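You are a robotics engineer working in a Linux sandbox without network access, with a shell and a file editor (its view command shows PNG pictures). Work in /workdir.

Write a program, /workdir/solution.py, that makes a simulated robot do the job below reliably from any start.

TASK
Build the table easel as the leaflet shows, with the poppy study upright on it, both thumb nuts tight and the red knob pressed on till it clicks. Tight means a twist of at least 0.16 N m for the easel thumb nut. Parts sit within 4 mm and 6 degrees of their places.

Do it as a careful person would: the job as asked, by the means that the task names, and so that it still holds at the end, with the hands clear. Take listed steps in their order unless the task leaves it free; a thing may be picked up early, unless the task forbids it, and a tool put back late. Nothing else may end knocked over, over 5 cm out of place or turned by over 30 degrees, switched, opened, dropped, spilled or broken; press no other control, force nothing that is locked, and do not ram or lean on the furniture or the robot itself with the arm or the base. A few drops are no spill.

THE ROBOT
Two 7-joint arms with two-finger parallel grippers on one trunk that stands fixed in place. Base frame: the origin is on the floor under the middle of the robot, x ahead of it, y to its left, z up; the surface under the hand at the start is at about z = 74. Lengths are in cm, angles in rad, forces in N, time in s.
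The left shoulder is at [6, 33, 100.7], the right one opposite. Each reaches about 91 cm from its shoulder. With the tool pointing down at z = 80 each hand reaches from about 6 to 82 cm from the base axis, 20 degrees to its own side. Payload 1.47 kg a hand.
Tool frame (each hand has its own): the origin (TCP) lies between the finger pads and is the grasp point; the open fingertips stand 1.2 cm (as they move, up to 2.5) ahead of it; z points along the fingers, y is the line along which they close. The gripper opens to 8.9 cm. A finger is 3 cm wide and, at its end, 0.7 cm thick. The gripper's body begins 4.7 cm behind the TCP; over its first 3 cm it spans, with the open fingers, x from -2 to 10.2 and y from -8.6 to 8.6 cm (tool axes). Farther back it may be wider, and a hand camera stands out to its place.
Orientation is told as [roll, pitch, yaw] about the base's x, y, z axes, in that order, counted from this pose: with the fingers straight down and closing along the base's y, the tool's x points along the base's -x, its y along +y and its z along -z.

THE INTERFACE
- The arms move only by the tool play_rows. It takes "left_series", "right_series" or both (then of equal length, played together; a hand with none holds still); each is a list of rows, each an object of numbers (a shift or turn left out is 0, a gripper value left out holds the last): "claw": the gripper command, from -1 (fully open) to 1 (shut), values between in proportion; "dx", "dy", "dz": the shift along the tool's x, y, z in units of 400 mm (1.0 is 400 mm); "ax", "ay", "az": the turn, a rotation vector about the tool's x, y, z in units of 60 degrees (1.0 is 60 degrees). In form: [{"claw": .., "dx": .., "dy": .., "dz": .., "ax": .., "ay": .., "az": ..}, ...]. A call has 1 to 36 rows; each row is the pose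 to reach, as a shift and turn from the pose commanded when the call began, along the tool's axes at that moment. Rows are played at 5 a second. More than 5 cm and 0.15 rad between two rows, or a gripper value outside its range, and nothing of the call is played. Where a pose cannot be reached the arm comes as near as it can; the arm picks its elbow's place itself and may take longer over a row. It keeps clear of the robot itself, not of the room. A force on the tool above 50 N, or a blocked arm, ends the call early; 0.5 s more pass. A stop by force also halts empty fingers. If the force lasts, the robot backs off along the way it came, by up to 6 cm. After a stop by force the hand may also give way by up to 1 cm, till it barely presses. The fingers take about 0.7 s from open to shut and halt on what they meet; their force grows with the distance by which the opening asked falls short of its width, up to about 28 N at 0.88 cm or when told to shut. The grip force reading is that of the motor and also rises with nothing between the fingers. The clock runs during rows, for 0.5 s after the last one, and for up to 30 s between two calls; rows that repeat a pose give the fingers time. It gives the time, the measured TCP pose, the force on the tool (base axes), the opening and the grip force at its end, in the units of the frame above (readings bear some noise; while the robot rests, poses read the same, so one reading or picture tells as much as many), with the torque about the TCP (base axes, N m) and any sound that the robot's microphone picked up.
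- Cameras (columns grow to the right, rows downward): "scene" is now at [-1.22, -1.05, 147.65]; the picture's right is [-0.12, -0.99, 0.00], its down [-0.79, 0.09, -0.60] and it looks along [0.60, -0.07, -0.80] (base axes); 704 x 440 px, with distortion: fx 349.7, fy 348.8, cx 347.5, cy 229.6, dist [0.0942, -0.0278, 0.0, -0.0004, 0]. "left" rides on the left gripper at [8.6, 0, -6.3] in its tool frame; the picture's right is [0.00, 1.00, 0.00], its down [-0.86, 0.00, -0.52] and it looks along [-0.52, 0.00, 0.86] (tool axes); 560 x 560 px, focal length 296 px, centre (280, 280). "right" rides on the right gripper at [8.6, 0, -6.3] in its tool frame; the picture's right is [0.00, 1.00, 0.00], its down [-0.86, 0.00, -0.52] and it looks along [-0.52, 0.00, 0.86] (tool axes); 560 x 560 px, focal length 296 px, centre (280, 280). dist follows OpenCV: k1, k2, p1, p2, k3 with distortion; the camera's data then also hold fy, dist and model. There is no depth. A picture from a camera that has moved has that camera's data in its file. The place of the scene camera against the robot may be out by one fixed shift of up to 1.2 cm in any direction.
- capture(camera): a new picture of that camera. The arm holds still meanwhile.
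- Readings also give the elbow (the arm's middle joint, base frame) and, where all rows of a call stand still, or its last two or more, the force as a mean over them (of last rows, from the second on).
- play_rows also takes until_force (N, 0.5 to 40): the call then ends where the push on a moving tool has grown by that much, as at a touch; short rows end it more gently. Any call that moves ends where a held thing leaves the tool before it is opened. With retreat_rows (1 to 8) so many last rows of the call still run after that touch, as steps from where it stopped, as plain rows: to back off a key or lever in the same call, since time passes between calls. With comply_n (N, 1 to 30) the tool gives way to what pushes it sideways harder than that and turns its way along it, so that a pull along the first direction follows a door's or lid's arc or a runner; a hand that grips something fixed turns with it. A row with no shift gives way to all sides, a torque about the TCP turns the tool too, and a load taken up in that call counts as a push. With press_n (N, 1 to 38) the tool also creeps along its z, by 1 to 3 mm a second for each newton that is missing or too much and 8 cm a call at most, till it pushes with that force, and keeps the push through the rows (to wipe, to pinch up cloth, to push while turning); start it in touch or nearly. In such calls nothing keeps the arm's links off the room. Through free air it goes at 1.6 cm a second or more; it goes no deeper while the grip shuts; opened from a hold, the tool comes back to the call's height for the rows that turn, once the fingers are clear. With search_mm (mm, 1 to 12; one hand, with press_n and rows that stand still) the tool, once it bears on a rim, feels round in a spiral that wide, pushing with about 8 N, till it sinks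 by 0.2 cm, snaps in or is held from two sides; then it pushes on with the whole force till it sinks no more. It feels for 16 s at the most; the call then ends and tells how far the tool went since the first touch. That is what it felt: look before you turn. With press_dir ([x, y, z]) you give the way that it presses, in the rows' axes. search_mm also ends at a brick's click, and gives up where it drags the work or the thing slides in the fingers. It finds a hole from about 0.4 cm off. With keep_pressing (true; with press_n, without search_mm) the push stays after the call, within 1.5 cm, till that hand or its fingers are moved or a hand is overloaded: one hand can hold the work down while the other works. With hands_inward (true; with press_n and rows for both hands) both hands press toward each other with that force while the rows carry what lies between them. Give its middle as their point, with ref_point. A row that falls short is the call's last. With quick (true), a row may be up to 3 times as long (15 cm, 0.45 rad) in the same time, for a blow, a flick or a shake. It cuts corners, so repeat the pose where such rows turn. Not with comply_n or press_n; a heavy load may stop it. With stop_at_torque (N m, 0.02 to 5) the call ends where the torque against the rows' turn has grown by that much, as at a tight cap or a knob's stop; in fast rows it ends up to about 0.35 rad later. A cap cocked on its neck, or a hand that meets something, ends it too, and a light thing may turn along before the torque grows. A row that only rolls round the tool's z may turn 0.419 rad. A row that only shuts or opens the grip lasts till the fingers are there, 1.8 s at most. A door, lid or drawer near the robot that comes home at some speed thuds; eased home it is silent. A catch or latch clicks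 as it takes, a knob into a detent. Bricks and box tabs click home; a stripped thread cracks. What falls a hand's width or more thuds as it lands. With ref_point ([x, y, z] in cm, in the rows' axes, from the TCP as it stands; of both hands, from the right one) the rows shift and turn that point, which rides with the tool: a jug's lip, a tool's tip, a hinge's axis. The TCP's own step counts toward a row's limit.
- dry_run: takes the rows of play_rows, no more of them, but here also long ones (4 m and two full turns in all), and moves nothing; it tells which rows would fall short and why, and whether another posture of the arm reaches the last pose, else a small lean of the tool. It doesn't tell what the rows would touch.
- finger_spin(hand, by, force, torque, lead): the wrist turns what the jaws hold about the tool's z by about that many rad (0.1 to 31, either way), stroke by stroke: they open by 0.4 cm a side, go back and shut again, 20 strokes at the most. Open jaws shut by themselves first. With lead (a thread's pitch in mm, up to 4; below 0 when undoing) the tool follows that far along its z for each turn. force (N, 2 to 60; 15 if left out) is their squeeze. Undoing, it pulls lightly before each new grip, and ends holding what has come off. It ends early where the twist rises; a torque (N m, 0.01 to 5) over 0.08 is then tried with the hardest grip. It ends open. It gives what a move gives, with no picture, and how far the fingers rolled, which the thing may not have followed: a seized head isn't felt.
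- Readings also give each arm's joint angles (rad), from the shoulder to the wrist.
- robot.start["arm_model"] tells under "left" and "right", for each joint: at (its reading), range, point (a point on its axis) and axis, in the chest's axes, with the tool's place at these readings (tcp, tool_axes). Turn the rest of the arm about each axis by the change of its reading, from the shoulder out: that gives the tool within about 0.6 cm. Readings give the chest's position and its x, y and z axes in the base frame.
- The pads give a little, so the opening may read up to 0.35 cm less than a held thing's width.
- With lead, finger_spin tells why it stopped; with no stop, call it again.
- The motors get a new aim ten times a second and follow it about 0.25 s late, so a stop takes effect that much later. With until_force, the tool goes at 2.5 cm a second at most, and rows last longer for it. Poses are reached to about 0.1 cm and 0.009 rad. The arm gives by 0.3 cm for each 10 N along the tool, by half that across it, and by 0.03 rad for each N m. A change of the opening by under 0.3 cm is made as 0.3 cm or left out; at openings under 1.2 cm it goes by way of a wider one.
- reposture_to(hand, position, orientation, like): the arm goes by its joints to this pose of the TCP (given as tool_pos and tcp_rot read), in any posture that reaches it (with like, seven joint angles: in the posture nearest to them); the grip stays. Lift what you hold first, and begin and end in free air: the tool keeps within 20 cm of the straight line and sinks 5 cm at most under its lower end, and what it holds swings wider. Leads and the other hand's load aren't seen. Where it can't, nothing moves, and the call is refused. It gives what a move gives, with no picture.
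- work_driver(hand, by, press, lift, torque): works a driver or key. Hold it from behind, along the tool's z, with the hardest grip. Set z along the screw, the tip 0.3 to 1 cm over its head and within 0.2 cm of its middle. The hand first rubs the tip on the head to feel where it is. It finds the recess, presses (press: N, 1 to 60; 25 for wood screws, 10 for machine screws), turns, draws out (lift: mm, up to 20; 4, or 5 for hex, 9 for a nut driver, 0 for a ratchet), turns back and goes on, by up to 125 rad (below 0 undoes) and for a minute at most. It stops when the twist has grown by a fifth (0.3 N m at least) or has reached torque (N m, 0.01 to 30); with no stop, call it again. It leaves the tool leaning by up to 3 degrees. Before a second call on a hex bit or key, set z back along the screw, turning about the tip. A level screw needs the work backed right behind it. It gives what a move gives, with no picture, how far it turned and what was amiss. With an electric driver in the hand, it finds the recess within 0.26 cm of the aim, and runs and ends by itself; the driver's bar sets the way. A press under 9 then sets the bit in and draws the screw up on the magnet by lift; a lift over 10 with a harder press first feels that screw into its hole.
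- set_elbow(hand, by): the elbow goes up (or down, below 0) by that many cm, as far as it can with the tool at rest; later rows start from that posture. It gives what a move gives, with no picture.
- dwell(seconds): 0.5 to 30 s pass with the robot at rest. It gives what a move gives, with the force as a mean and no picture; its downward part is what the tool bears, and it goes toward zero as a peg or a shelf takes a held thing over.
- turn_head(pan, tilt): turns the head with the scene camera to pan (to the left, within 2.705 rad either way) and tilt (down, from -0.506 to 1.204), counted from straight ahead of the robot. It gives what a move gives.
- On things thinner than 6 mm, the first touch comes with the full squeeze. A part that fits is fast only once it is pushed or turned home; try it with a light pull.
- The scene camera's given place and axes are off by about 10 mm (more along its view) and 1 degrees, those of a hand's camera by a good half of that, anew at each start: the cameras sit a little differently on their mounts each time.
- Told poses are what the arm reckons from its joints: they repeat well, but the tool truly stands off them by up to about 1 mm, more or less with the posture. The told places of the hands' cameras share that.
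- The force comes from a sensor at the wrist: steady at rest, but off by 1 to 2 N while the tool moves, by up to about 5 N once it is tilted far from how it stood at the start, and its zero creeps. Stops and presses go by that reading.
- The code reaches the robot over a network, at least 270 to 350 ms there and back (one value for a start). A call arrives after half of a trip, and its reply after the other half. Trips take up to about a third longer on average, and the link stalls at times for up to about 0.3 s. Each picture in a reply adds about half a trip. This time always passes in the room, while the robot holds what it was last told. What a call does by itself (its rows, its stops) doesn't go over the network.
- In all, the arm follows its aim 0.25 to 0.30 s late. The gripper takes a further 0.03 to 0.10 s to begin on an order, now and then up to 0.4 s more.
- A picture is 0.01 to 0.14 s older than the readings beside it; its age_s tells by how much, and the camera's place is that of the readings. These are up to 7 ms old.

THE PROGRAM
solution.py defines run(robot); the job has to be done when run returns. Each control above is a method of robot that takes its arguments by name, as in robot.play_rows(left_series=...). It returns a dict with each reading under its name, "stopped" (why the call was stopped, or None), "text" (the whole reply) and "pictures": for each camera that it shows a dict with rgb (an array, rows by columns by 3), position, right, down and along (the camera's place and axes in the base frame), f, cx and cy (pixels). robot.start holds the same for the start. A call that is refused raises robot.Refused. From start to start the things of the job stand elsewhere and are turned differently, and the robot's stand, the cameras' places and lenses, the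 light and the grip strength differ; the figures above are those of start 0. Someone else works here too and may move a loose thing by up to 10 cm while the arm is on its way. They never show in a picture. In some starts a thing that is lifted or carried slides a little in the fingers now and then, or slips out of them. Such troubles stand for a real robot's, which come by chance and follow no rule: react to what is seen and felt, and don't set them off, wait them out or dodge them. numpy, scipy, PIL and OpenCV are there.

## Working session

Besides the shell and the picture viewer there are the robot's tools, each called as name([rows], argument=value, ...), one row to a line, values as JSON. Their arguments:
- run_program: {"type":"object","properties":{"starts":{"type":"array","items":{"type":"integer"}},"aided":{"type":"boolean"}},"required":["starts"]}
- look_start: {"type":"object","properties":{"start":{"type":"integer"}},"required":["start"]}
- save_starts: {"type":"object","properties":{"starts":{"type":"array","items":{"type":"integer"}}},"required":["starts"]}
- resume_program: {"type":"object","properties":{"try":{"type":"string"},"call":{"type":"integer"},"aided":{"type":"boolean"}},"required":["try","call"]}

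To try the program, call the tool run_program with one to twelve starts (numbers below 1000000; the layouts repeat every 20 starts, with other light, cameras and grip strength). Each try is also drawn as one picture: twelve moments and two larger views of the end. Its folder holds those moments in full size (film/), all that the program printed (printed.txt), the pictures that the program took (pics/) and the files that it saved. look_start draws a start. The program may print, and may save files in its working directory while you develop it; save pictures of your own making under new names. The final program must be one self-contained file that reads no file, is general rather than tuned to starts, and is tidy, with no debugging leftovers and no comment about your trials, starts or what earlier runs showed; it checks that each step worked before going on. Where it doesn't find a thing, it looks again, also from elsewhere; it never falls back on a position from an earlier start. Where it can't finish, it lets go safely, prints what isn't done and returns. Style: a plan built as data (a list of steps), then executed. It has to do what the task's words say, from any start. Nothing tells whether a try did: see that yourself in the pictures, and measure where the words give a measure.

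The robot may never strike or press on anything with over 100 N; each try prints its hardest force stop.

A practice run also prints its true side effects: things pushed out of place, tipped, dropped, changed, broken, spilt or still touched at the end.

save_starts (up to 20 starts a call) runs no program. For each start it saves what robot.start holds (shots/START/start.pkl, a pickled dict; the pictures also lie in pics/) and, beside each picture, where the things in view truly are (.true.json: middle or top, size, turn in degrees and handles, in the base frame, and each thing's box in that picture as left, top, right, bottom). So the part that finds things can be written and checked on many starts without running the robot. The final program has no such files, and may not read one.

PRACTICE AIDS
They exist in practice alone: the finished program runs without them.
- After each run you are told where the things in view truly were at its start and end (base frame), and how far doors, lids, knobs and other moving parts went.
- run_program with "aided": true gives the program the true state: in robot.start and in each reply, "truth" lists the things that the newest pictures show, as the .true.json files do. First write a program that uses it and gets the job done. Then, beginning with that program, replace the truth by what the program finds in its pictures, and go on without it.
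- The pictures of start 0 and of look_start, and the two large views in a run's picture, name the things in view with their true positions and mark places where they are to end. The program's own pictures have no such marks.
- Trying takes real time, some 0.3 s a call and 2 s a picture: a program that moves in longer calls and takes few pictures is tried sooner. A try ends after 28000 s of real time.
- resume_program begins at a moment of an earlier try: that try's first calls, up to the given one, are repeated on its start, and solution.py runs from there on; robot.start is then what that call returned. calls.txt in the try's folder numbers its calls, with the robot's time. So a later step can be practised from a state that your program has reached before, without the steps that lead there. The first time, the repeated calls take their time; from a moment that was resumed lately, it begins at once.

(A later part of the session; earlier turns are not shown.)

```bash
cd /workdir && cat src/g_scene.py
```

```text
# ---------------------------------------------------------------------------- the scene

class Chart:
    """Pictures laid onto level planes over the table: rows along x, columns along y. It counts the
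    pictures that see each cell and those that show a colour there. The known boxes hide cells;
    of them, those that are alike may show that colour themselves."""
    CELL, ORIGIN, SIZE = 0.3, np.array([12.0, -78.0]), (340, 430)

    def __init__(self, views, colour, heights, known, alike=None):
        total = np.zeros((len(heights), *self.SIZE, 2), np.float32)
        rows, columns = np.indices(self.SIZE, np.float32, sparse=True)
        for view in views:
            clear = view.clear_of(view.robot + known)
            shown = view.shows(colour) * (clear if alike is None else view.clear_of(view.robot + alike))
            layers = np.float32(np.dstack([shown, clear | shown]))
            lens = np.array([[view.f, 0, view.centre[0]], [0, view.f, view.centre[1]], [0, 0, 1]])
            for level, height in zip(total, heights):
                warp = lens @ inv(view.T)[:3] @ [[0, self.CELL, self.ORIGIN[0]],
                                                 [self.CELL, 0, self.ORIGIN[1]],
                                                 [0, 0, TABLE + height], [0, 0, 1]]
                ahead = warp[2, 0] * columns + warp[2, 2] > -warp[2, 1] * rows
                cv2.accumulate(cv2.warpPerspective(layers, warp, self.SIZE[::-1],
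                                                   flags=cv2.INTER_LINEAR | cv2.WARP_INVERSE_MAP),
                               level, np.uint8(ahead))
        self.hits, self.sights = total[..., 0], total[..., 1]
        self.seen = self.sights[0] > 0.5
        self.share = self.hits[0] / (self.sights[0] + 0.2)

    @classmethod
    def cells(cls, points):
        return np.int32(np.round((np.asarray(points)[..., :2] - cls.ORIGIN) / cls.CELL))

    @classmethod
    def stamp(cls, boxes, reach):
        """The boxes' footprint, in a square of cells about the origin."""
        mask = np.zeros((2 * reach + 1,) * 2, np.uint8)
        for corners in boxes.corners():
            points = np.int32(np.round((corners[:, 1::-1] / cls.CELL + reach) * 8))
            cv2.fillConvexPoly(mask, cv2.convexHull(points), 1, shift=3)
        return mask

    def matches(self, boxes, turn_of_symmetry, allowed, count):
        """The likeliest poses of a footprint that has this colour inside and another round it."""
        radius = np.linalg.norm(boxes.corners()[..., :2], axis=2).max()
        yaws = np.arange(0, turn_of_symmetry, max(min(0.9 / radius, 0.26), 0.08))
        scores, stamps = [], [self.stamp(boxes.at(turn(Z, yaw)), int(radius / self.CELL) + 6)
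                              for yaw in yaws]
        for inside in stamps:
            rim = (cv2.dilate(inside, np.ones((9, 9))) - cv2.dilate(inside, np.ones((3, 3))))
            scores.append(cv2.filter2D(self.share, -1, np.float32(inside / inside.sum()
                                                                  - rim / rim.sum())))
        best, which = np.max(scores, 0) * allowed, np.argmax(scores, 0)
        found = []
        while len(found) < count and best.max() > max([0.2] + [0.6 * f[1] for f in found]):
            cell = np.unravel_index(best.argmax(), best.shape)
            x, y = self.ORIGIN + self.CELL * np.array(cell)
            found.append((shift(x, y, TABLE) @ turn(Z, yaws[which[cell]]), best[cell]))
            taken = np.argwhere(ndimage.binary_dilation(stamps[which[cell]], iterations=4))
            taken = np.clip(taken + cell - len(stamps[0]) // 2, 0, np.array(self.SIZE) - 1)
            best[tuple(taken.T)] = 0
        return found


class Cloud:
    """The room over the table, rated for holding an unknown thing of some colour."""
    HEIGHTS = np.arange(0.3, 27, 0.6)
    SCALE = np.array([Chart.CELL, Chart.CELL, 0.6])
    ORIGIN = np.r_[Chart.ORIGIN, TABLE - 0.3]

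    def __init__(self, views, colour, known, alike, allowed):
        chart = Chart(views, colour, self.HEIGHTS, known, alike)
        share = np.moveaxis(chart.hits / (chart.sights + 0.7), 0, 2) ** 2 * allowed[..., None]
        self.share = np.pad(share, ((0, 0), (0, 0), (1, 0)), constant_values=-1)
        self.random = np.random.default_rng(2)

    def likeness(self, points, axes, middles):
        """How well the inner half of the points lies in the colour and the outer half beside it."""
        cells = np.rint((points @ axes.transpose(0, 2, 1) + middles[:, None] - self.ORIGIN) / self.SCALE)
        cells = np.clip(np.int32(cells), 0, np.array(self.share.shape) - 1)
        inner, outer = np.split(self.share[tuple(np.moveaxis(cells, 2, 0))], 2, 1)
        return inner.mean(1) - np.maximum(outer, 0).mean(1) - 0.004 * (middles[:, 2] - TABLE)

    def matches(self, kind, count):
        """The likeliest distinct poses of a kind of thing, each with its likeness."""
        random, body, n = self.random, kind.shape.body, 1200
        points = kind.middle + (kind.half + 1.3) * random.uniform(-1, 1, (6000, 3))
        outside = (abs((points[:, None, None] - body.middle[:, None]) @ body.axes)[:, :, 0]
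                   - body.half).max(2).min(1)
        inner, outer = points[outside < 0][:70], points[(outside > 0.5) & (outside < 1.3)]
        points = np.vstack([inner, outer[:len(inner)]]) - kind.middle
        cells = np.argwhere(self.share > max(0.4 * self.share.max(), 0.1))
        if not len(cells):
            return []
        weight = self.share[tuple(cells.T)] ** 3 * np.exp(-cells[:, 2] / 20.0)
        middles = self.ORIGIN + self.SCALE * random.choice(cells, n, p=weight / weight.sum())
        axes = Rotation.from_quat(random.normal(size=(n, 4))).as_matrix()
        score = self.likeness(points, axes, middles)
        for k, size in enumerate(np.geomspace(1.5, 0.12, 70)):
            turns = Rotation.from_rotvec(random.normal(size=middles.shape) * size * 1.5 * kind.swing)
            tried = axes @ turns.as_matrix(), middles + random.normal(size=middles.shape) * size / 2
            new = self.likeness(points, *tried)
            better = new > score
            axes[better], middles[better], score[better] = tried[0][better], tried[1][better], new[better]
            order = np.argsort(-score)[:n if k < 30 else 300]
            axes, middles, score = axes[order], middles[order], score[order]
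        found = []
        for R, middle, likeness in zip(axes, middles, score):
            T = pose(middle, R) @ pose(-kind.middle)
            if (len(found) < count and likeness > 0.6 * score[0]
                    and not any(kind.like(T, other, 1.2, 0.5) for other, _ in found)):
                found.append((T, np.sqrt(max(likeness, 0))))
        return found


class Thing:
    """One thing. Its guess is the pose of a pivot on its carrier (a hand, the base or, with
    None, the room), and the offset leads from that pivot to the thing's own frame."""
    LIFT = 8 * Z

    def __init__(self, kind):
        self.kind, self.shape = kind, kind.shape
        self.carrier, self.guess, self.offset = None, None, SAME
        self.level = True         # whether it is known to lie level
        self.exit = self.LIFT     # the way by which it comes free
        self.seat = None
        self.misses = collections.Counter()

    @property
    def chain(self):
        return (self.carrier.chain if self.carrier else []) + [self.guess, self.offset]

    @property
    def local(self):
        return self.guess.T @ self.offset

    @property
    def T(self):
        return resolve(self.chain)[0]

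    def set(self, local, carrier=None, pivot=None, level=True):
        """Without a pivot it gets one under its middle if it lies level, else one at its middle."""
        if pivot is None and level:
            boxes = self.shape.body.at(local)
            pivot = shift(*boxes.middle[0, :2], (boxes.middle - boxes.extent())[:, 2].min())
        elif pivot is None:
            pivot = local @ pose(self.kind.middle)
        self.carrier, self.guess, self.offset = carrier, Guess(pivot), inv(pivot) @ local
        self.level, self.exit = level, self.LIFT

    def doubt(self, wide=1.0):
        """Opens the guess to a new fit, as far as the thing can have moved where it is."""
        if isinstance(self.carrier, Arm):
            self.guess.doubt((0.1 * wide, 0.07, 0.08 * wide), (0.012, 0.021 * wide - 0.009, 0.012), 0)
        elif self.carrier:
            self.guess.doubt((0.05 * wide, 0.05 * wide, 0.08 * wide), 0.022, 0.8)
        elif self.level:
            self.guess.doubt((0.15 * wide, 0.15 * wide, 0.04),
                             (0.003, 0.003, 0.4 * wide * min(self.kind.swing.min(), 0.2)),
                             (1, 1, 0, 0, 0, 1))
        else:
            self.guess.doubt(0.08 * wide, 0.2 * wide * self.kind.swing)


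AS_USUAL, ON_ANY_SIDE, ANYHOW = range(3)    # how a thing that is sought may lie


class Scene:
    """What is known about the table and the things on it."""
    STOCK = ("base", "leaflet", "stand", "study", "tray", "pin", "pin", "washer", "washer", "ledge",
             "rail", "upright", "upright", "mast", "clamp", "brace", "brace", "pot", "beaker",
             "knob", "nut", "nut")
    SURE = 0.72    # the share of a thing's edges that leaves no doubt about it

    def __init__(self):
        self.things = [Thing(KINDS[name]) for name in self.STOCK]
        self.base = self.things[0]
        self.top = np.ones(Chart.SIZE, bool)
        self.bare = np.zeros(Chart.SIZE, bool)
        self.near_edge = 15.0

    def room(self):
        """The table, the wall behind it, the clutter on its far left and the side wall."""
        edge = self.near_edge
        return Boxes.of(((edge - 1, -78, 60), (120, 130, TABLE)),
                        ((edge + 70, -99, 60), (130, 130, 200)),
                        ((edge + 35, 50, 60), (120, 130, 102)), ((-50, -140, 60), (130, -90, 200)))

    def loose(self):
        """The parts that are not yet built in."""
        return [t for t in self.known() if t.kind.grips and t is not self.base and not t.carrier]

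    def movable(self):
        """The loose parts that need no holder to stand in."""
        return [t for t in self.loose() if not self.slots(t.kind)]

    def slots(self, kind):
        """The poses in which holders take a kind of part."""
        return [holder.T @ offset for holder in self.known()
                for name, offset in HOLDERS.get(holder.kind.name, []) if name == kind.name]

    def riders(self):
        return [t for t in self.things if t.carrier is self.base]

    def every(self, name):
        return [t for t in self.things if t.kind.name == name]

    def known(self, without=()):
        """The things whose place is known, but for some and what rides on those."""
        return [t for t in self.things if t.guess and not {t, t.carrier or t} & set(without)]

    def boxes(self, without=(), which="hull"):
        return Boxes.join(getattr(t.shape, which).at(t.T) for t in self.known(without))

    def sightings(self, thing, views):
        cores = Boxes.join(t.shape.core.at(t.T) for t in self.known() if t is not thing)
        return [Sighting(view, thing.shape, thing.chain, view.robot + cores) for view in views]

    def measure(self, views, things, earlier=(), adjust=True):
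        """Fits the things to the views and to earlier sightings of them, and gives the new
        sightings of each. A thing that they do not bear out is sought within wider bounds.
        Between several views the hands' poses are adjusted as well."""
        drifts = list({view.drift: None for view in views + [s.view for s in earlier]})
        drifts = drifts * (adjust and len(drifts) > 1)
        guesses, bounds, results = [t.guess for t in things] + drifts, np.ones(len(things)), []
        before = [g.T for g in guesses]
        wanted = np.array([self.SURE + 0.12 * isinstance(t.carrier, Arm) for t in things])
        counts = np.array([sum(map(len, self.sightings(thing, views))) for thing in things])
        for _ in range(3):
            for guess, T in zip(guesses, before):
                guess.T = T
            for thing, wide in zip(things, bounds):
                thing.doubt(wide)
            for drift in drifts:
                drift.doubt(*DRIFT, 0)
            seen = [self.sightings(thing, views) for thing in things]
            rough = [(v.drift, 4 * v.drift.cov) for v in views if v.drift in drifts]
            rough += [(thing.guess, thing.guess.cov) for thing in things[::-1]]
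            fit(sum(seen, list(earlier)), guesses, rough)
            LOG("measured", [(t.kind.name, [len(x) for x in s], round(support(s), 2)) for t, s in zip(things, seen)], bounds.max(), SHOW(views, sum(seen, [])))
            shares = np.array([support(s, 0.85 * count) for s, count in zip(seen, counts)])
            shares = np.where(counts < 15, wanted, shares)
            merit = shares.sum() - 0.06 * np.log(bounds).sum()
            results.append((merit, seen, [g.T for g in guesses]))
            if (shares >= wanted).all():
                break
            bounds = bounds * np.where(shares < wanted, 3, 1)
        _, seen, poses = max(results, key=lambda result: result[0])
        for guess, T in zip(guesses, poses):
            guess.T = T
        return seen

    def confirms(self, views, thing):
        """Measures one thing; if the views do not bear it out, its guess stays as it was."""
        before = thing.guess.T
        seen = self.measure(views, [thing], adjust=False)[0]
        distance, angle = gap(before, thing.guess.T)
        jump = distance + angle * thing.kind.half.max()
        if jump < 2 and support(seen) > (0.55 if jump < 0.7 else 0.68):
            return True
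        thing.guess.T = before
        return False

    def chart_table(self, views):
        """Finds the table top and the room on it that nothing unknown takes up."""
        chart = Chart(views, "table", [0], self.boxes().grown(0.5))
        bare = chart.share > 0.35
        rows = np.flatnonzero(bare.sum(1) > 0.5 * chart.seen.sum(1) + 20)
        self.near_edge = Chart.ORIGIN[0] + Chart.CELL * rows[0]
        depth = slice(rows[0], rows[0] + int(70 / Chart.CELL))
        columns = np.flatnonzero(bare[depth].sum(0) > 0.4 * chart.seen[depth].sum(0) + 10)
        self.top = np.zeros(Chart.SIZE, bool)
        self.top[depth, columns[0]:columns[-1] + 1] = True
        self.bare = self.top & ndimage.binary_closing(bare | ~chart.seen, iterations=2)

    def footprints(self, thing, rest, views):
        """Rough level poses of a thing, each with its likeness, among no other known things."""
        kind = thing.kind
        if kind.name == "leaflet":
            x, y = np.indices(Chart.SIZE) * Chart.CELL + Chart.ORIGIN[:, None, None]
            behind = (abs(x - self.base.T[0, 3] - 16) < 12) & (abs(y - self.base.T[1, 3]) < 20)
            askew = turn(Z, -PI / 2 - 0.3)
            foot = Boxes.of(((-21, 0, 0), (21, 3, 1))).at(askew)
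            return [(T @ askew @ inv(rest), 1.0) for T, _ in
                    Chart(views, kind.colour, [0], Boxes()).matches(foot, 0.61, behind, 1)]
        boxes = kind.shape.body.at(rest)
        height = (boxes.middle + boxes.extent())[:, 2].max()
        chart = Chart(views, kind.colour, [0.6 * height], self.boxes([thing]).grown(0.3))
        if kind.stands_round(rest):
            return chart.matches(boxes, 0.01, self.top, 3)
        spins = 2 if boxes.extent()[:, :2].max() > 2.4 else 8
        return [(T @ turn(Z, 2 * PI * k / spins), likeness)
                for T, likeness in chart.matches(boxes, PI, self.top, 3) for k in range(spins)]

    def lying(self, thing, views, rests, wide=1.0):
        """Guesses for a thing that lies on the table: (guess, offset, likeness, whether level)."""
        for rest in rests:
            size = thing.shape.body.at(rest).extent().max(0)[:2]
            for T, likeness in self.footprints(thing, rest, views):
                yield (Guess(T, (*wide * (0.4 + 0.03 * size), 0.02),
                             (0.002, 0.002, min(wide * 0.5 / size.max(), 0.2))), rest, likeness, True)

    def tumbled(self, thing, views):
        """The same for a thing that may lie anyhow, also on other things."""
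        kind = thing.kind
        alike = Boxes.join(t.shape.hull.at(t.T) for t in self.known([thing])
                           if t.kind.colour in (kind.colour, "white"))
        cloud = Cloud(views, kind.colour, self.boxes([thing]).grown(0.3), alike.grown(0.3), self.top)
        for T, likeness in cloud.matches(kind, 20):
            for axes in (T[:3, :3], kind.settled(T)):
                if axes is not None:
                    middle = pose(moved(T, kind.middle), axes)
                    yield Guess(middle, 0.4, kind.swing), pose(-kind.middle), likeness, False

    def find(self, thing, views, how=AS_USUAL, least=0.0):
        """Looks for a thing all over the table. It is taken as found if enough speaks for it, and
        at least the given share of its edges."""
        kind, cores, found = thing.kind, self.boxes([thing], "core"), [(0.0, 0.0, None)]
        group = [(kind.shape, SAME)] + [(KINDS[name].shape, offset)
                                        for name, offset in HOLDERS.get(kind.name, [])]

        def rate(guess, offset, likeness, level):
            seen = [Sighting(view, shape, [guess, offset @ place], view.robot + cores)
                    for view in views for shape, place in group]
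            spread = guess.cov / 4
            fit(seen, [guess], [(guess, guess.cov)] + [(guess, spread)] * (not level))
            score = support(seen) + 0.6 * likeness + 0.4 * (marked(seen) - 0.5)
            LOG("     ", kind.name, guess.T[:3, 3], (guess.T @ offset)[2, :3], level, likeness, support(seen), marked(seen), sum(map(len, seen)))
            return score - 0.05 * (not level), support(seen), (guess.T @ offset, level)

        rests, anyhow = kind.rests[:1] if how == AS_USUAL else kind.rests, how == ANYHOW
        sources = [self.lying(thing, views, rests), self.lying(thing, views, rests[:1], 2.5)]
        for source in sources + [self.tumbled(thing, views)] * (anyhow and thing is not self.base):
            found += itertools.starmap(rate, source)
            score, share, place = max(found, key=lambda entry: entry[0])
            if score > 0.95 and share > self.SURE + 0.08 * anyhow:
                break
        if score < 0.95 or share < least:
            return False
        thing.set(place[0], level=place[1])
        return True

    def calibrate(self, views):
        """Finds the base and, from its several views, how the cameras sit on the hands."""
        mounts = list({view.mount: None for view in views})
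        start, best = [(m.T, m.cov) for m in mounts], (0.75, None, None)
        wide = Guess(cm=0.9, rad=(0.012, 0.012, 0.04)).cov
        for T, _ in self.footprints(self.base, SAME, views)[:2]:
            for mount, (M, cov) in zip(mounts, start):
                mount.T, mount.home, mount.cov = M, M, cov
            self.base.guess = Guess(T, (1, 1, 0.02), (0.001, 0.001, 0.06))
            seen = [s for s in self.sightings(self.base, views) if len(s) > 40]
            slack = [Guess(cm=0.06, rad=0.002) for _ in seen]
            for s, guess in zip(seen, slack):
                s.chain = s.chain + [guess]
            fit(seen, [self.base.guess] + mounts + slack, [(guess, wide) for guess in slack])
            LOG("base", support(seen), [round(support([s]), 2) for s in seen])
            best = max(best, (support(seen), self.base.guess, [m.T for m in mounts]),
                       key=lambda entry: entry[0])
        _, self.base.guess, fitted = best
        for k, mount in enumerate(mounts):
            mount.T, mount.cov = (fitted[k], start[k][1] / 9) if fitted else start[k]
            mount.home = mount.T
        return fitted is not None

    def refine(self, views):
        """Adjusts the cameras and the larger wooden things to each other."""
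        things = [t for t in self.known() if t.kind.colour in ("beech", "walnut") and t.level]
        for thing in things:
            thing.guess.doubt((0.2, 0.2, 0.01), (0.001, 0.001, 0.02))
        links = {link: None for view in views for link in (view.drift, view.mount)}
        fit([s for t in things for s in self.sightings(t, views)],
            [t.guess for t in things] + list(links), reaches=(2.5, 1.8))

    def take_stock(self, views, how):
        """Looks for every thing whose place is not known."""
        for thing in self.things:
            if not thing.guess and self.find(thing, views, how):
                for name, offset in HOLDERS.get(thing.kind.name, []):
                    for rider in [t for t in self.every(name) if not t.guess][:1]:
                        rider.set(thing.T @ offset)

    def review(self, views, without):
        """Checks the things on the table against the views, and finds those that have moved."""
        for thing in self.known(without):
            if (not thing.carrier and thing.kind.name != "leaflet"
                    and in_view(self.sightings(thing, views)) and not self.confirms(views, thing)):
                LOG("review:", thing.kind.name, "is doubtful")
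                self.find(thing, views, ANYHOW if thing.kind.grips else AS_USUAL, self.SURE)
```

```bash
cd /workdir && cat src/i_handle.py
```

```text
# ---------------------------------------------------------------------------- handling parts

class Handler(Mover):
    """Finds loose parts, takes them up and sets them down."""
    ABOVE = pose(0.35 * Z)    # a part is planned to be set down so much higher than it will be
    work_room = Boxes()       # where parts are better not set down

    def look(self, *arms):
        return [arm.capture(self.other(arm)) for arm in arms]

    def overview(self, arm, spots):
        """Pictures from above; each spot is the camera's position and the hand's yaw and lean."""
        views = []
        for position, yaw, lean in spots:
            T = pose(axes=DOWN) @ turn(Z, yaw) @ turn(Y, lean)
            tools = np.array([shift(*(position - (T @ CAMERA)[:3, 3]))
                              @ T @ turn(Z, slack) for slack in (0, 0.4, -0.4)])
            q, costs = self.postures(arm, tools, self.obstacles(arm))
            costs[arm.hand(WIDE_OPEN).gaps(tools, self.obstacles(arm)) < 2] = np.inf
            best = np.argmin(costs + (0, 1, 1))
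            if costs[best] < np.inf and self.attempt_travel(arm, tools[best], q[best]):
                views += self.look(arm)
        return views

    def survey(self, aside=0.0):
        """Pictures of the whole table from both hands."""
        views = []
        for arm, y, side in zip(self.arms, (14, -30), (1, -1)):
            views += self.overview(arm, [((31, y + aside, 116), 0, 0.25),
                                         ((44, y - aside, 116), side * PI / 2, 0.25),
                                         ((60, y + aside, 116), PI, 0.54)])
        return views

    def views_round(self, point):
        """Pictures of a place on the table from three sides, by an empty hand."""
        arm = min(self.arms, key=lambda arm: 100 * bool(arm.load)
                  + np.linalg.norm(point + 4 * Y - arm.linkage.shoulder))
        tall = any(np.linalg.norm((t.T[:3, 3] - point)[:2]) < 25 for t in self.scene.riders())
        height, out = 41 if tall else 32, (point - arm.linkage.shoulder) * (1, 1, 0)
        middle = arm.linkage.shoulder * (1, 1, 0) + unit(out) * np.clip(np.linalg.norm(out), 32, 58)
        bearing, spots = -np.arctan2(out[1], out[0]), []
        for swing, lean in ((PI, 0.54), (PI / 2, 0.3), (-PI / 2, 0.3)):
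            side = (pose(axes=DOWN) @ turn(Z, bearing + swing))[:3, 0]
            spots.append((middle + (TABLE + height) * Z + side * (0.54 - lean) * height,
                          bearing + swing, lean))
        return self.overview(arm, spots)

    def take_stock(self):
        """Calibrates the cameras and finds everything, looking again for what is missing."""
        scene, views = self.scene, []
        for aside in (0, 9, -9):
            views += self.survey(aside)
            if not scene.base.guess and scene.calibrate(views):
                for arm in self.arms[::-1]:
                    x, y = scene.base.T[:2, 3]
                    views += self.overview(arm, [((min(x - 3, 62), y, 106), PI, 0.54)])
                scene.calibrate(views)
            if scene.base.guess:
                scene.chart_table(views)
                scene.take_stock(views, ANYHOW if aside < 0 else AS_USUAL)
                scene.refine(views)
                scene.chart_table(views)
            LOG("missing", [t.kind.name for t in scene.things if not t.guess])
            if len(scene.known()) == len(scene.things):
                return
        raise Trouble("not found: " + ", ".join(t.kind.name for t in scene.things if not t.guess))

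    def relocate(self, thing, near):
        """Looks for a thing that is not where it was thought to be, and checks the others too."""
        scene, views = self.scene, self.look(*self.arms)
        for more, least in ((list, 0.8), (lambda: self.views_round(near), scene.SURE - 0.05),
                            (self.survey, 0.6), (lambda: self.survey(9), 0.5)):
            views += more()
            if scene.find(thing, views, ON_ANY_SIDE if more is list else ANYHOW, least):
                LOG("found again:", thing.kind.name, thing.T[:3, 3], thing.T[2, :3], thing.level)
                return scene.review(views, [thing]) if more is not list else None
        raise Trouble(f"the {thing.kind.name} cannot be found")

    # ---- taking up

    def wishes(self, kind, below=np.inf):
        """The pairs of arm and grip for a kind of part, with their costs, up to some cost."""
        return {(arm, grip): grip.cost
                for arm in self.arms for grip in kind.grips if grip.cost < below}

    def picks(self, thing, wishes, gone=()):
        """Stances for taking a thing where it is, if some others were gone. A grip that has
        failed on it costs more."""
        parts = [thing.T @ T for T in thing.kind.turns]
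        found = self.stances(wishes, parts, thing.exit, self.scene.boxes([thing, *gone]))
        for stance in found:
            stance.cost += thing.misses[stance.arm, stance.grip]
        return sorted(found, key=lambda stance: stance.cost)

    def grasp(self, thing, stance):
        """Closes the hand on a thing. If a look shows it elsewhere, it is only found again."""
        arm, grip = stance.arm, stance.grip
        opening = grip.width + 2 * grip.play
        LOG("grasp", thing.kind.name, arm.side, thing.kind.grips.index(grip), round(stance.cost, 2), stance.T[:3, 3])
        self.travel(arm, stance.hover, stance.q, stance.sweep(), opening)
        if not self.scene.confirms(self.look(arm), thing) and not thing.carrier:
            self.relocate(thing, thing.T[:3, 3])
            return False
        part = thing.T @ thing.kind.turns[stance.tag]
        if thing.kind.axis is not None:
            part = pose(part[:3, 3], aligned(stance.T @ inv(grip.T), part, thing.kind.axis))
        goal = part @ grip.T
        LOG("off by", gap(goal, stance.T))
        if (gap(goal, stance.T) > np.array([1.0, 0.2])).any():
            return False
        way = stance.hover[:3, 3] - stance.T[:3, 3]
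        sides = hand_boxes(opening + 2).at(along(goal, way, [0.35, 0.6]))
        near = 1 if sides.touch(self.scene.boxes([thing]), 0.5) or not thing.level else 0.6
        arm.move(pose(near * way) @ goal, opening=opening)
        arm.move(goal, step=0.5, until_force=5)
        if gap(goal, arm.tool)[0] < 0.3 and self.still_there(arm, thing):
            if grip.dip:
                arm.move(goal @ shift(0, 0, grip.dip), step=0.07, until_force=2)
            arm.set_fingers(0)
            if -0.5 < arm.opening - grip.width < 0.3:
                thing.set(inv(arm.tool) @ part, arm, shift(0, 0, finger_reach(grip.width) - 0.7))
                arm.load, arm.grip, arm.clicked = thing, grip, False
                return True
            arm.set_fingers(opening)
        LOG("missed")
        thing.misses[arm, grip] += 1
        arm.move(pose(way) @ goal)
        if thing.misses.total() % 2 == 0 and not thing.carrier:
            self.scene.find(thing, self.views_round(thing.T[:3, 3]), ANYHOW, 0.6)
        return False

    def still_there(self, arm, thing):
        """Whether a last look from between the open fingers leaves no doubt about the thing."""
        seen, nudge = self.scene.sightings(thing, self.look(arm)), Guess(cm=0.1, rad=0.01)
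        seen[0].chain = seen[0].chain + [nudge]
        fit(seen, [nudge])
        LOG("still there", len(seen[0]), support(seen), SHOW([seen[0].view], seen))
        return len(seen[0]) < 40 or support(seen) > 0.45

    def take(self, thing, stance):
        """Grasps and lifts a thing, and sees how it sits in the fingers."""
        arm, way = stance.arm, thing.exit
        if not self.grasp(thing, stance):
            return False
        arm.move(pose(unit(way)) @ arm.aim, pose(way) @ arm.aim)
        self.check_load(arm)
        return True

    def check_load(self, arm, *others, earlier=()):
        """Measures the held thing anew, with any things that it is to meet; gives the sightings
        of those."""
        if not arm.holds():
            raise Trouble(f"the {arm.load.kind.name} is no longer in the fingers")
        views = self.look(arm, self.other(arm)) if others else self.look(arm)
        _, *seen = self.scene.measure(views, [arm.load, *others], earlier)
        guess = arm.load.guess
        LOG("in hand", to_twist(inv(guess.nominal) @ guess.T))
        if (gap(guess.nominal, guess.T) > np.array([0.25, 0.04])).any():
            guess.settle((1, 0, 1, 0, 1, 0))
        for thing, sightings in zip(others, seen):
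            if in_view(sightings) and support(sightings) < 0.45:
                raise Trouble(f"the {thing.kind.name} is not where it was")
        return sum(seen, [])

    # ---- setting down

    def held(self, arm):
        """The grip that the hand has on its load, as last seen."""
        return Grip(inv(arm.load.local), arm.grip.width, 0, arm.grip.play)

    def let_go(self, arm):
        arm.load, arm.engaged = None, False
        arm.set_fingers(min(arm.grip.width + 2 * arm.grip.play, WIDE_OPEN))
        self.withdraw(arm, 1.5)

    def set_down(self, arm, stance):
        """Carries the load to a stance over the table and leaves it there."""
        thing = arm.load
        self.travel(arm, stance.hover, stance.q, stance.sweep())
        part = inv(self.ABOVE) @ stance.T @ inv(stance.grip.T)
        self.check_load(arm)
        goal = part @ inv(thing.local)
        arm.move(pose(0.7 * thing.LIFT) @ goal)
        if not arm.move(pose(0.8 * Z) @ goal, step=0.5, until_force=5):
            raise Trouble(f"something is in the way of the {thing.kind.name}")
        arm.move(pose(-0.3 * Z) @ goal, step=0.12, until_force=2.5)
        thing.set(part)
        thing.misses.clear()
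        self.let_go(arm)

    def spots(self, thing, keep_out, rest):
        """Free places for a thing in holders and on the table, the likeliest to serve first."""
        scene, kind = self.scene, thing.kind
        x, y = np.mgrid[scene.near_edge + 3:78:3, -51:40:3].reshape(2, -1)
        points = np.column_stack([x, y, np.full(len(x), TABLE)])
        reach = np.min([np.linalg.norm((points - arm.linkage.shoulder)[:, :2], axis=1)
                        for arm in self.arms], 0)
        cost = (0.03 * np.linalg.norm(points - thing.T[:3, 3], axis=1) + ((reach - 46) / 14) ** 2
                + 2 * np.exp((scene.near_edge - x) / 7))
        yaws = [0] if kind.stands_round(rest) else np.arange(12) * PI / 6
        places = np.array([pose(p) @ turn(Z, yaw) for p in points for yaw in yaws])
        poses, body = places @ rest, kind.shape.body
        gaps = np.minimum(body.gaps(poses, scene.boxes([thing])), body.gaps(poses, keep_out) + 1.0)
        a, b, _ = abs(body.at(rest).corners()).max((0, 1)) + 2
        floor = np.mgrid[-a:a:int(2 * a) * 1j, -b:b:int(2 * b) * 1j, 0:1].reshape(3, -1)
        cells = Chart.cells((places[:, :3, :3] @ floor + places[:, :3, 3:]).transpose(0, 2, 1))
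        cells = np.clip(cells, 0, np.array(Chart.SIZE) - 1)
        free = scene.bare[cells[..., 0], cells[..., 1]].all(1) & (gaps > 1.3)
        cost = np.repeat(cost, len(yaws)) + 0.5 * (3 - gaps) + self.random.uniform(0, 0.6, len(poses))
        order = np.argsort(cost + 3 * (body.gaps(poses, self.work_room) < 0))
        others = [t.T[:3, 3] for t in scene.known([thing]) if t.kind is kind]
        slots = [T for T in scene.slots(kind) if all(np.linalg.norm(T[:3, 3] - p) > 1.5 for p in others)]
        return slots + list(poses[order[free[order]]])

    def putting(self, thing, nows, laters, keep_out):
        """A stance, if there is one, for setting a thing down with one of the wishes in nows, such
        that one of those in laters can take it up again. If none of nows can set it down the
        usual way up, it is laid on a side from which another grip can."""
        kind, turns, things = thing.kind, thing.kind.turns, self.scene.boxes([thing])
        size, rests = 24 if len(turns) < 8 else 4, kind.rests[:1]
        if not kind.suited(nows, rests[0]):
            laters = kind.suited(self.wishes(kind), rests[0])
            rests = [rest for rest in kind.rests if kind.suited(nows, rest) and kind.suited(laters, rest)]
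        for rest in rests:
            spots = self.spots(thing, keep_out, rest)
            for first in range(0, min(len(spots), 16 * size), size):
                parts = np.array([T @ spin for T in spots[first:first + size] for spin in turns])
                puts, again = self.stances(nows, self.ABOVE @ parts, thing.LIFT, things), {}
                for s in self.stances(laters, parts, thing.LIFT, things)[::-1] if puts else []:
                    again[s.tag // len(turns)] = s.cost + laters[s.arm, s.grip]
                options = [(s.cost + nows[s.arm, s.grip] + again[s.tag // len(turns)], s)
                           for s in puts if s.tag // len(turns) in again]
                if options:
                    return min(options, key=lambda option: option[0])[1]
        return None

    def hand_over(self, arm):
        """Passes the load to the other hand, in the air and in a grip fit for building."""
        thing, taker, obstacles = arm.load, self.other(arm), self.obstacles(arm)
        holder = hand_boxes(arm.opening + 2 * arm.grip.play).at(along(SAME, -Z, (0, 3)))
        parts = [pose((40, 0, 116), R) @ pose(-thing.kind.middle)
                 for R in Rotation.from_quat(self.random.normal(size=(80, 4))).as_matrix()]
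        tools, options = parts @ inv(thing.local), []
        q, costs = self.postures(arm, tools, obstacles)
        costs[arm.hand().gaps(tools, obstacles + self.trunk) < 3] = np.inf
        for grip, (tag, spin) in itertools.product(thing.kind.grips, enumerate(thing.kind.turns)):
            sweep = hand_boxes(grip.width + 2 * grip.play).at(spin @ along(grip.T, -grip.T[:3, 2], (0, 3, 7)))
            if grip.cost < SPARE and len(options) < 300 and not sweep.at(thing.local).touch(holder, 0.3):
                goals = parts @ spin @ grip.T
                hovers = goals @ shift(0, 0, -7)
                postures, total = self.postures(taker, hovers, obstacles)
                total += costs + grip.cost
                total[sweep.gaps(parts, obstacles + self.trunk) < 2] = np.inf
                options += [(k, Stance(taker, grip, goals[k], hovers[k], postures[k], total[k], tag))
                            for k in np.flatnonzero(total < np.inf)]
        for k, stance in sorted(options, key=lambda option: option[1].cost)[:60]:
            links = arm.linkage.links(q[k][None]), taker.linkage.links(stance.q[None])
            if stance.sweep().touch(links[0], 2.5) or links[1].touch(holder.at(tools[k]), 2.5):
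                continue
            LOG("hand over", thing.kind.name)
            with contextlib.suppress(NoWay):
                arm.engaged = False
                self.travel(arm, tools[k], q[k])
                arm.engaged = True
                if not self.grasp(thing, stance):
                    break
                return self.let_go(arm)
        raise Trouble(f"the {thing.kind.name} can be neither set down nor handed over")

    def set_aside(self, arm, laters, keep_out=Boxes()):
        """Sets the load down where one of the wishes in laters, or else any, can take it again."""
        thing = arm.load
        for holder in (arm, self.other(arm)):
            if holder is not arm:
                self.hand_over(arm)
            for wishes in (laters, self.wishes(thing.kind)):
                stance = self.putting(thing, {(holder, self.held(holder)): 0}, wishes, keep_out)
                if stance:
                    return self.set_down(holder, stance)
        raise Trouble(f"there is no free place for the {thing.kind.name}")

    def shift_thing(self, thing, laters, keep_out=Boxes(), waiting=()):
        """Moves a loose thing to a place from which one of the wishes in laters can take it. Loose
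        parts that hem it in go first, but not those that are themselves waiting for it."""
        waiting, wishes = [thing, *waiting], self.wishes(thing.kind)
        for _ in range(5):
            picks = {(s.arm, s.grip): s for s in self.picks(thing, wishes)[::-1]}
            if not picks:
                hemmed = self.picks(thing, wishes, set(self.scene.movable()) - set(waiting))
                if not hemmed:
                    raise Trouble(f"no hand can get at the {thing.kind.name}")
                self.clear(hemmed[0].sweep().grown(1.2), waiting)
                continue
            nows = {wish: s.cost for wish, s in sorted(picks.items(), key=lambda p: p[1].cost)[:8]}
            put = self.putting(thing, nows, laters, keep_out)
            pick = picks[(put.arm, put.grip) if put else next(iter(nows))]
            if self.take(thing, pick):
                found = put and self.stances([(put.arm, self.held(put.arm))], put.T @ inv(put.grip.T),
                                             thing.LIFT, self.scene.boxes([thing]))
                if found:
                    return self.set_down(pick.arm, found[0])
                return self.set_aside(pick.arm, laters, keep_out)
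        raise Trouble(f"the {thing.kind.name} could not be taken up")

    def empty_hand(self, arm):
        if arm.load:
            self.set_aside(arm, self.wishes(arm.load.kind, 0.5))

    def clear(self, boxes, waiting=()):
        """Moves the loose parts that lie within the boxes to places outside them."""
        for thing in self.scene.movable():
            if thing not in waiting and thing.shape.hull.at(thing.T).touch(boxes):
                LOG("clearing", thing.kind.name)
                self.shift_thing(thing, self.wishes(thing.kind, 0.5), boxes.grown(0.5), waiting)
```

```bash
cd /workdir && sed -n 1,330p src/j_build.py
```

```text
# ---------------------------------------------------------------------------- the plan

@dataclass(eq=False)
class Step:
    """One step of the leaflet.

    seat: the part's pose on the base. approach: where it comes from, in the base's axes.
    gates: the holes or posts that it meets on the way, each as a list of (point on the part,
    name of an earlier step, point on that step's part). finish: the Builder method that brings it
    home through the last gate. way: its direction of travel, in its own axes. beyond: how far past
    its seat it is pushed to make sure that it bears; below 0 it is let go that much short of it.
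    peek: a place beside the first gate from which the part hides nothing. otherwise: another way
    to the same end.
    """
    name: str
    kind: str
    seat: np.ndarray = None
    approach: tuple = ()
    gates: tuple = ()
    finish: str = "push_home"
    way: tuple = (0, 0, -1)
    beyond: float = 0.4
    peek: tuple = ()
    otherwise: "Step" = None


FOOT = 0.8           # height of the feet of everything that stands in the base
THREAD_PITCH = 1.0   # mm
NUT_TORQUE = 0.22    # N m, with a margin over the 0.16 that counts as tight
O = (0, 0, 0)
SIDES = (("right", 7.5), ("left", -7.5))


def pin_step(side, x, face, otherwise=None):
    """A pin that goes into an upright from the front (face -1) or from the back (face 1)."""
    return Step(f"{side} pin", "pin", shift(x, 2, FOOT + 5.6) @ HALF_TURN[face > 0],
                (0, 6.4 * face, 0), [[((0, 2.6, 0), f"{side} upright", (0, 0.8 * face, 5.63))]],
                way=(0, 1, 0), beyond=0, otherwise=otherwise)


PLAN = [
    Step("base", "base"),
    *(Step(f"{side} upright", "upright", shift(x, 2, FOOT), (0, 0, 5.2),
           [[(O, "base", (x, 2, 2.8))]]) for side, x in SIDES),
    *(Step(f"{side} brace", "brace", shift(x, 4.825, FOOT), (0, 1.8, 5),
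           [[((0, 0.225, 0), "base", (x, 5.05, 2.8))]]) for side, x in SIDES),
    *(pin_step(side, x, -1, pin_step(side, x, 1)) for side, x in SIDES),
    Step("ledge", "ledge", shift(0, 1.05, FOOT + 6), (0, 0, 16),
         [[((x, 0.95, 0), f"{side} upright", (0, 0, 17.3)) for side, x in SIDES]],
         beyond=-1.5, peek=(0, -3.5, 3.6)),
    Step("mast", "mast", shift(0, 2, FOOT), (0, 0, 10.7),
         [[(O, "ledge", (0, 0.95, 1.4))], [(O, "base", (0, 2, 2.8))]]),
    Step("cross rail", "rail", shift(0, 2, FOOT + 17.3), (0, 0, 9.3),
         [[(O, "mast", (0, 0, 23.6))],
          [((x, 0, 0), f"{side} upright", (0, 0, 19.7)) for side, x in SIDES]], peek=(0, -3, 2)),
    *(Step(f"{side} washer", "washer", shift(x, 2, FOOT + 18.5), (0, 0, 4),
           [[(O, f"{side} upright", (0, 0, 19.7))]], beyond=-0.45) for side, x in SIDES),
    *(Step(f"{side} thumb nut", "nut", shift(x, 2, FOOT + 18.8), (0, 0, 4),
           [[(O, f"{side} upright", (0, 0, 19.7))]], "screw_down") for side, x in SIDES),
    Step("poppy study", "study", shift(0, -0.62, FOOT + 7.42) @ turn(X, -0.08), (0, -2, 4),
         [[(O, "ledge", (0, -1.65, 2.2))]]),
    Step("top clamp", "clamp", shift(0, 1.5, FOOT + 20.5), (0, 0, 6.2),
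         [[((0, 0.5, 0.6), "mast", (0, 0, 23.6))]]),
    Step("red knob", "knob", shift(0, 2, FOOT + 23.6), (0, 0, 3.6),
         [[(O, "mast", (0, 0, 24.4))]], "click_on"),
    Step("water pot", "pot", shift(-7, -5, FOOT), (0, -1, 5), [[(O, "base", (-7, -5, 2.8))]]),
    Step("brush beaker", "beaker", shift(7, -5, FOOT), (0, -1, 5), [[(O, "base", (7, -5, 2.8))]]),
]


# ---------------------------------------------------------------------------- building

def flat(x, y, yaw):
    """A pose on the table, or an array of them."""
    T = np.tile(SAME, np.shape(x) + (1, 1))
    T[..., :3, :3] = Rotation.from_rotvec(np.multiply.outer(yaw, Z)).as_matrix()
    T[..., 0, 3], T[..., 1, 3], T[..., 2, 3] = x, y, TABLE
    return T


class Thrust:
    """A held part on its way through a gate. Depths count from the gate's mouth."""
    STANDOFF = -0.45
    INSIDE = 0.35

    def __init__(self, arm, at_gate, way):
        self.arm, self.at_gate, self.way = arm, at_gate, way

    def depth(self, tool=None):
        return ((self.arm.tool if tool is None else tool) - self.at_gate)[:3, 3] @ self.way

    def past(self, depth):
        return self.depth() > depth or self.arm.clicked

    def at(self, depth, line):
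        """The tool's pose at a depth, on the line through another pose."""
        return pose((depth - self.depth(line)) * self.way) @ line

    def push(self, depth, force, step=0.1, line=None):
        """Goes on to a depth, on its own line or another, unless the push grows by force."""
        line = self.arm.aim if line is None else line
        self.arm.move(self.at(self.depth(), line), self.at(depth, line), step=step, until_force=force)
        LOG("pushed", round(self.depth(), 2), "of", round(depth, 2))
        return self.depth()

    def probe(self, depth, enough, force, radii, line, step=0.1):
        """Backs off and pushes again, on lines round the given one, till it gets deep enough."""
        side = unit(np.cross(self.way, (1, 2, 3)))
        for radius in radii:
            for angle in np.linspace(0, 2 * PI, int(45 * radius) + 1, endpoint=False):
                if self.past(enough):
                    return
                self.arm.move(self.at(self.depth() - 0.3, self.arm.aim))
                self.push(depth, force, step, pose(radius * moved(turn(self.way, angle), side)) @ line)

    def enter(self, rubbing):
        """Gets the part in. If the rim stops it, it rubs or hops round till it finds the hole."""
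        if 0.1 < self.push(0.6, 3, line=self.at_gate) < 0.5:
            self.push(0.7, 4)
        if not rubbing:
            self.probe(0.6, self.INSIDE, 3, (0.12, 0.24), self.at_gate)
        elif not self.past(self.INSIDE):
            self.arm.press(self.way, 8, search_mm=3)
            LOG("felt", self.arm.tool[:3, 3] - self.at_gate[:3, 3])
        return self.past(self.INSIDE)

    def slide(self, depth, enough, force, step=0.1):
        """Pushes on to a depth. A part that binds too soon is pushed harder if the table backs
        that, and then eased this way and that."""
        if not self.past(depth - 0.05):
            self.push(depth, force, step)
        if not self.past(enough):
            self.push(depth, force * (1 + abs(self.way[2])), step)
        self.probe(depth, enough, force, [0.08], self.arm.aim, step)
        return self.past(enough - 0.3)


class Builder(Handler):
    """Carries out the steps of the plan."""
    WORK_ROOM = Boxes.of(((-16, -20, 0), (16, 14, 9)))

    def __init__(self, robot):
        super().__init__(robot, Scene())
        self.built = {}
        self.site = None

    # ---- the base is turned side-on to the robot, so that one hand has each of its faces

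    def base_tracks(self, goals):
        """Ways for the base to the goals, as rows of (x, y, yaw), each with a cost."""
        T = self.scene.base.T
        start, share = np.r_[T[:2, 3], yaw_of(T)], np.linspace(0, 1, 9)[1:, None]
        for goal in goals:
            for dx, dy, turned in [(None, None, 0.5), (0, 5, 0), (0, -5, 0)] + list(
                    itertools.product((-8, -4), (-4, 0, 4), (0, 0.3))):
                via = (start + goal) / 2 if dx is None else start + (dx, dy, turned * (goal - start)[2])
                length = np.linalg.norm((via - start)[:2]) + np.linalg.norm((goal - via)[:2])
                yield (0.05 * length + 0.3 * (dx is not None),
                       np.vstack([start + share * (via - start), via + share * (goal - via)]))

    def best_tracks(self, goals):
        """For each goal the way that disturbs the fewest parts and no fixture, and its cost."""
        scene, base = self.scene, self.scene.base
        costs, tracks = map(np.array, zip(*self.base_tracks(goals)))
        swept = base.shape.hull.at(flat(*tracks.reshape(-1, 3).T))
        for thing in scene.known([base] + scene.riders()):
            boxes = thing.shape.body.at(thing.T)
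            now = base.shape.hull.at(base.T).clearance(boxes)[0]
            gaps = swept.clearance(boxes, 2).reshape(len(tracks), -1)
            costs += (gaps.min(1) < min(1.0, now - 0.2)) * (3 if thing in scene.movable() else 100)
        overhang = scene.near_edge - (swept.middle - swept.extent())[:, 0].reshape(len(tracks), -1)
        costs += 100 * (overhang[:, -1] > -0.5)
        best = costs.reshape(len(goals), -1).argmin(1) + np.arange(len(goals)) * len(costs) // len(goals)
        return tracks[best], costs[best]

    def rehearse(self, site):
        """How awkward the steps would be for the arms with the base at a site."""
        scene, base, costs = self.scene, flat(*site), []
        gone, built = scene.movable() + [scene.base], scene.base.shape.hull.at(base)
        for step in PLAN[1:]:
            gone = gone + scene.every(step.kind)
            costs.append(self.easiest(step, base, scene.boxes(gone) + built)[0])
            built += KINDS[step.kind].shape.hull.at(base @ step.seat)
        LOG("rehearsed", site, round(sum(costs), 1), np.round(costs, 1))
        return sum(costs)

    def choose_site(self):
        """A place for the base at which the hands can do every step."""
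        sites = np.array(list(itertools.product(np.arange(44, 60, 2.5), np.arange(-16, 9, 3.0),
                                                (-0.3, -0.15, 0, 0.15, 0.3))))
        costs = self.best_tracks(sites)[1]
        promise, tried = costs + (((sites - (51, -6, 0)) / (6, 7, 0.25)) ** 2).sum(1), []
        while promise.min() < 100 and len(tried) < (4 if min(tried, default=[50])[0] < 50 else 14):
            k = promise.argmin()
            tried.append((costs[k] + self.rehearse(sites[k]), k))
            promise += 4 * np.exp(-(((sites - sites[k]) / (3, 3.5, 0.18)) ** 2).sum(1))
        if not tried:
            raise Trouble("there is no room to turn the base")
        return sites[min(tried)[1]]

    def drag(self, track):
        """Drags the base along as much of the track as one grip allows."""
        base, options = self.scene.base, []
        obstacles = self.scene.room() + self.scene.boxes([base] + self.scene.riders())
        for stance in self.picks(base, self.wishes(base.kind)):
            linkage, tools = stance.arm.linkage, track @ stance.grip.T
            hand = hand_boxes(stance.grip.width + 2 * stance.grip.play)
            gaps = hand.gaps(tools, obstacles)
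            q, count = linkage.follow(stance.q[None], stance.T[None])[0], 0
            for tool, room in zip(tools, gaps):
                q, reached = linkage.follow(q, tool[None], 5)
                if (not reached[0] or room < 0.4 or linkage.strain(q)[0][0] > 2
                        or linkage.links(q).touch(obstacles, 1.5)):
                    break
                count += 1
            options.append((stance.cost - 5 * count / len(track), count, stance))
        _, count, stance = min([o for o in options if o[1]] or [(0, 0, None)], key=lambda o: o[0])
        if not count:
            raise Trouble("no hand can get at the base")
        arm = stance.arm
        swept = hand_boxes(WIDE_OPEN).at(track[:count] @ stance.grip.T)
        if self.other(arm).boxes().touch(swept.grown(12)):
            self.retire(self.other(arm), swept.grown(6))
        if self.grasp(base, stance):
            LOG("drag", count, "of", len(track))
            try:
                lifted = [pose(0.12 * Z) @ T @ inv(base.local) for T in track[:count]]
                arm.play(arm.path(pose(0.12 * Z) @ arm.aim, *lifted, step=1.8)
                         + [pose(-0.12 * Z) @ lifted[-1]])
            finally:
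                T = arm.tool @ inv(stance.grip.T)
                base.set(flat(*T[:2, 3], yaw_of(T)))
                self.let_go(arm)
            arm.move(pose(base.LIFT / 2) @ arm.aim)
            self.spread(arm)
            if not self.scene.confirms(self.look(arm), base):
                self.relocate(base, base.T[:3, 3])

    def place_base(self):
        """Brings the base to its site, or back there if it has strayed far."""
        base = self.scene.base
        if self.site is None:
            self.site = self.choose_site()
            self.work_room = self.WORK_ROOM.at(flat(*self.site))
        for _ in range(7):
            if (gap(base.T, flat(*self.site)) < np.array((3, 0.2) if self.built else (1.2, 0.08))).all():
                base.seat, self.built["base"] = SAME, base
                return
            for arm in self.arms:
                self.empty_hand(arm)
            tracks, costs = self.best_tracks([self.site])
            LOG("base track", costs[0], tracks[0][[7, 15]])
            if costs[0] > 100:
                self.site = None
                raise Trouble("the base's way is blocked")
            self.clear(base.shape.hull.grown(0.75).at(flat(*tracks[0].T)))
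            self.drag(flat(*tracks[0].T))
        raise Trouble("the base could not be turned")

    # ---- fetching a part

    def seatings(self, step, wishes, base, things):
        """Stances for putting a part in its place. An arm that reaches round to the other arm's
        side of the easel leaves that little room to watch from."""
        seat = base @ step.seat @ pose(min(step.beyond, 0) * np.array(step.way))
        found = self.stances(wishes, [seat @ T for T in KINDS[step.kind].turns],
                             base[:3, :3] @ step.approach, things)
        for s in found:
            wrist = moved(s.T, -22 * Z) - seat[:3, 3]
            s.cost += 0.15 * max(-wrist[1] * np.sign(s.arm.linkage.shoulder[1]), 0)
        return sorted(found, key=lambda stance: stance.cost)

    def easiest(self, step, base, things):
        """How awkward a step is, and the way of doing it that is least so. What comes from a
        holder has to go in as it is taken."""
        kind, options = KINDS[step.kind], []
        wishes = self.wishes(kind, SPARE)
        if self.scene.slots(kind):
            wishes = {(s.arm, s.grip) for thing in self.scene.loose() if thing.kind is kind
                      for s in self.picks(thing, wishes)} or wishes
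        for way in filter(None, (step, step.otherwise)):
            found = self.seatings(way, wishes, base, things)
            options.append((found[0].cost + (way is not step) if found else 50, way))
        return min(options, key=lambda option: option[0])

    def fetch(self, step):
        """Gets the step's part into a hand so that it can be put in place; gives that stance."""
        scene, kind = self.scene, KINDS[step.kind]
        fitting = self.wishes(kind, SPARE)

        def seatings(wishes, without):
            return self.seatings(step, wishes, scene.base.T, scene.boxes(without))

        for _ in range(9):
            for arm in self.arms:
                if arm.load and arm.load.kind is kind and arm.grip.cost < SPARE:
                    held = self.held(arm)
                    as_meant = (gap(held.T, arm.grip.T) < np.array([0.45, 0.1])).all()
                    for grip in [held] + [arm.grip] * bool(as_meant):
                        for stance in seatings([(arm, grip)], [arm.load]):
                            return stance
                self.empty_hand(arm)
            things = [t for t in scene.loose() if t.kind is kind]
            things = [t for t in things if not t.level] or things
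            finals = {(s.arm, s.grip): s.cost for s in seatings(fitting, things[:1])[::-1]}
            if not finals:
                blocked = seatings(fitting, scene.movable())
                if not blocked:
                    raise Trouble("no hand reaches the place")
                self.clear(blocked[0].sweep().grown(1.2))
                continue
            options = [(s.cost + finals[s.arm, s.grip], thing, s)
                       for thing in things for s in self.picks(thing, finals)]
            if options:
                self.take(*min(options, key=lambda option: option[0])[1:])
            else:
                LOG("relay", kind.name)
                self.shift_thing(things[0], finals)
        raise Trouble(f"no {kind.name} could be taken up in a way that serves")

    # ---- lining it up by sight

    def gate_pose(self, step, gate):
        """The pose in which the part just meets a gate: square to the base, or to two posts."""
        hosts = [self.built[name].T for _, name, _ in gate]
        own = np.array([point for point, _, _ in gate], float)
        theirs = np.array([moved(T, point) for T, (_, _, point) in zip(hosts, gate)])
        axes = (self.scene.base.T @ step.seat)[:3, :3]
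        if len(gate) > 1:
            up = unit(np.mean(hosts, 0)[:3, 2])
```

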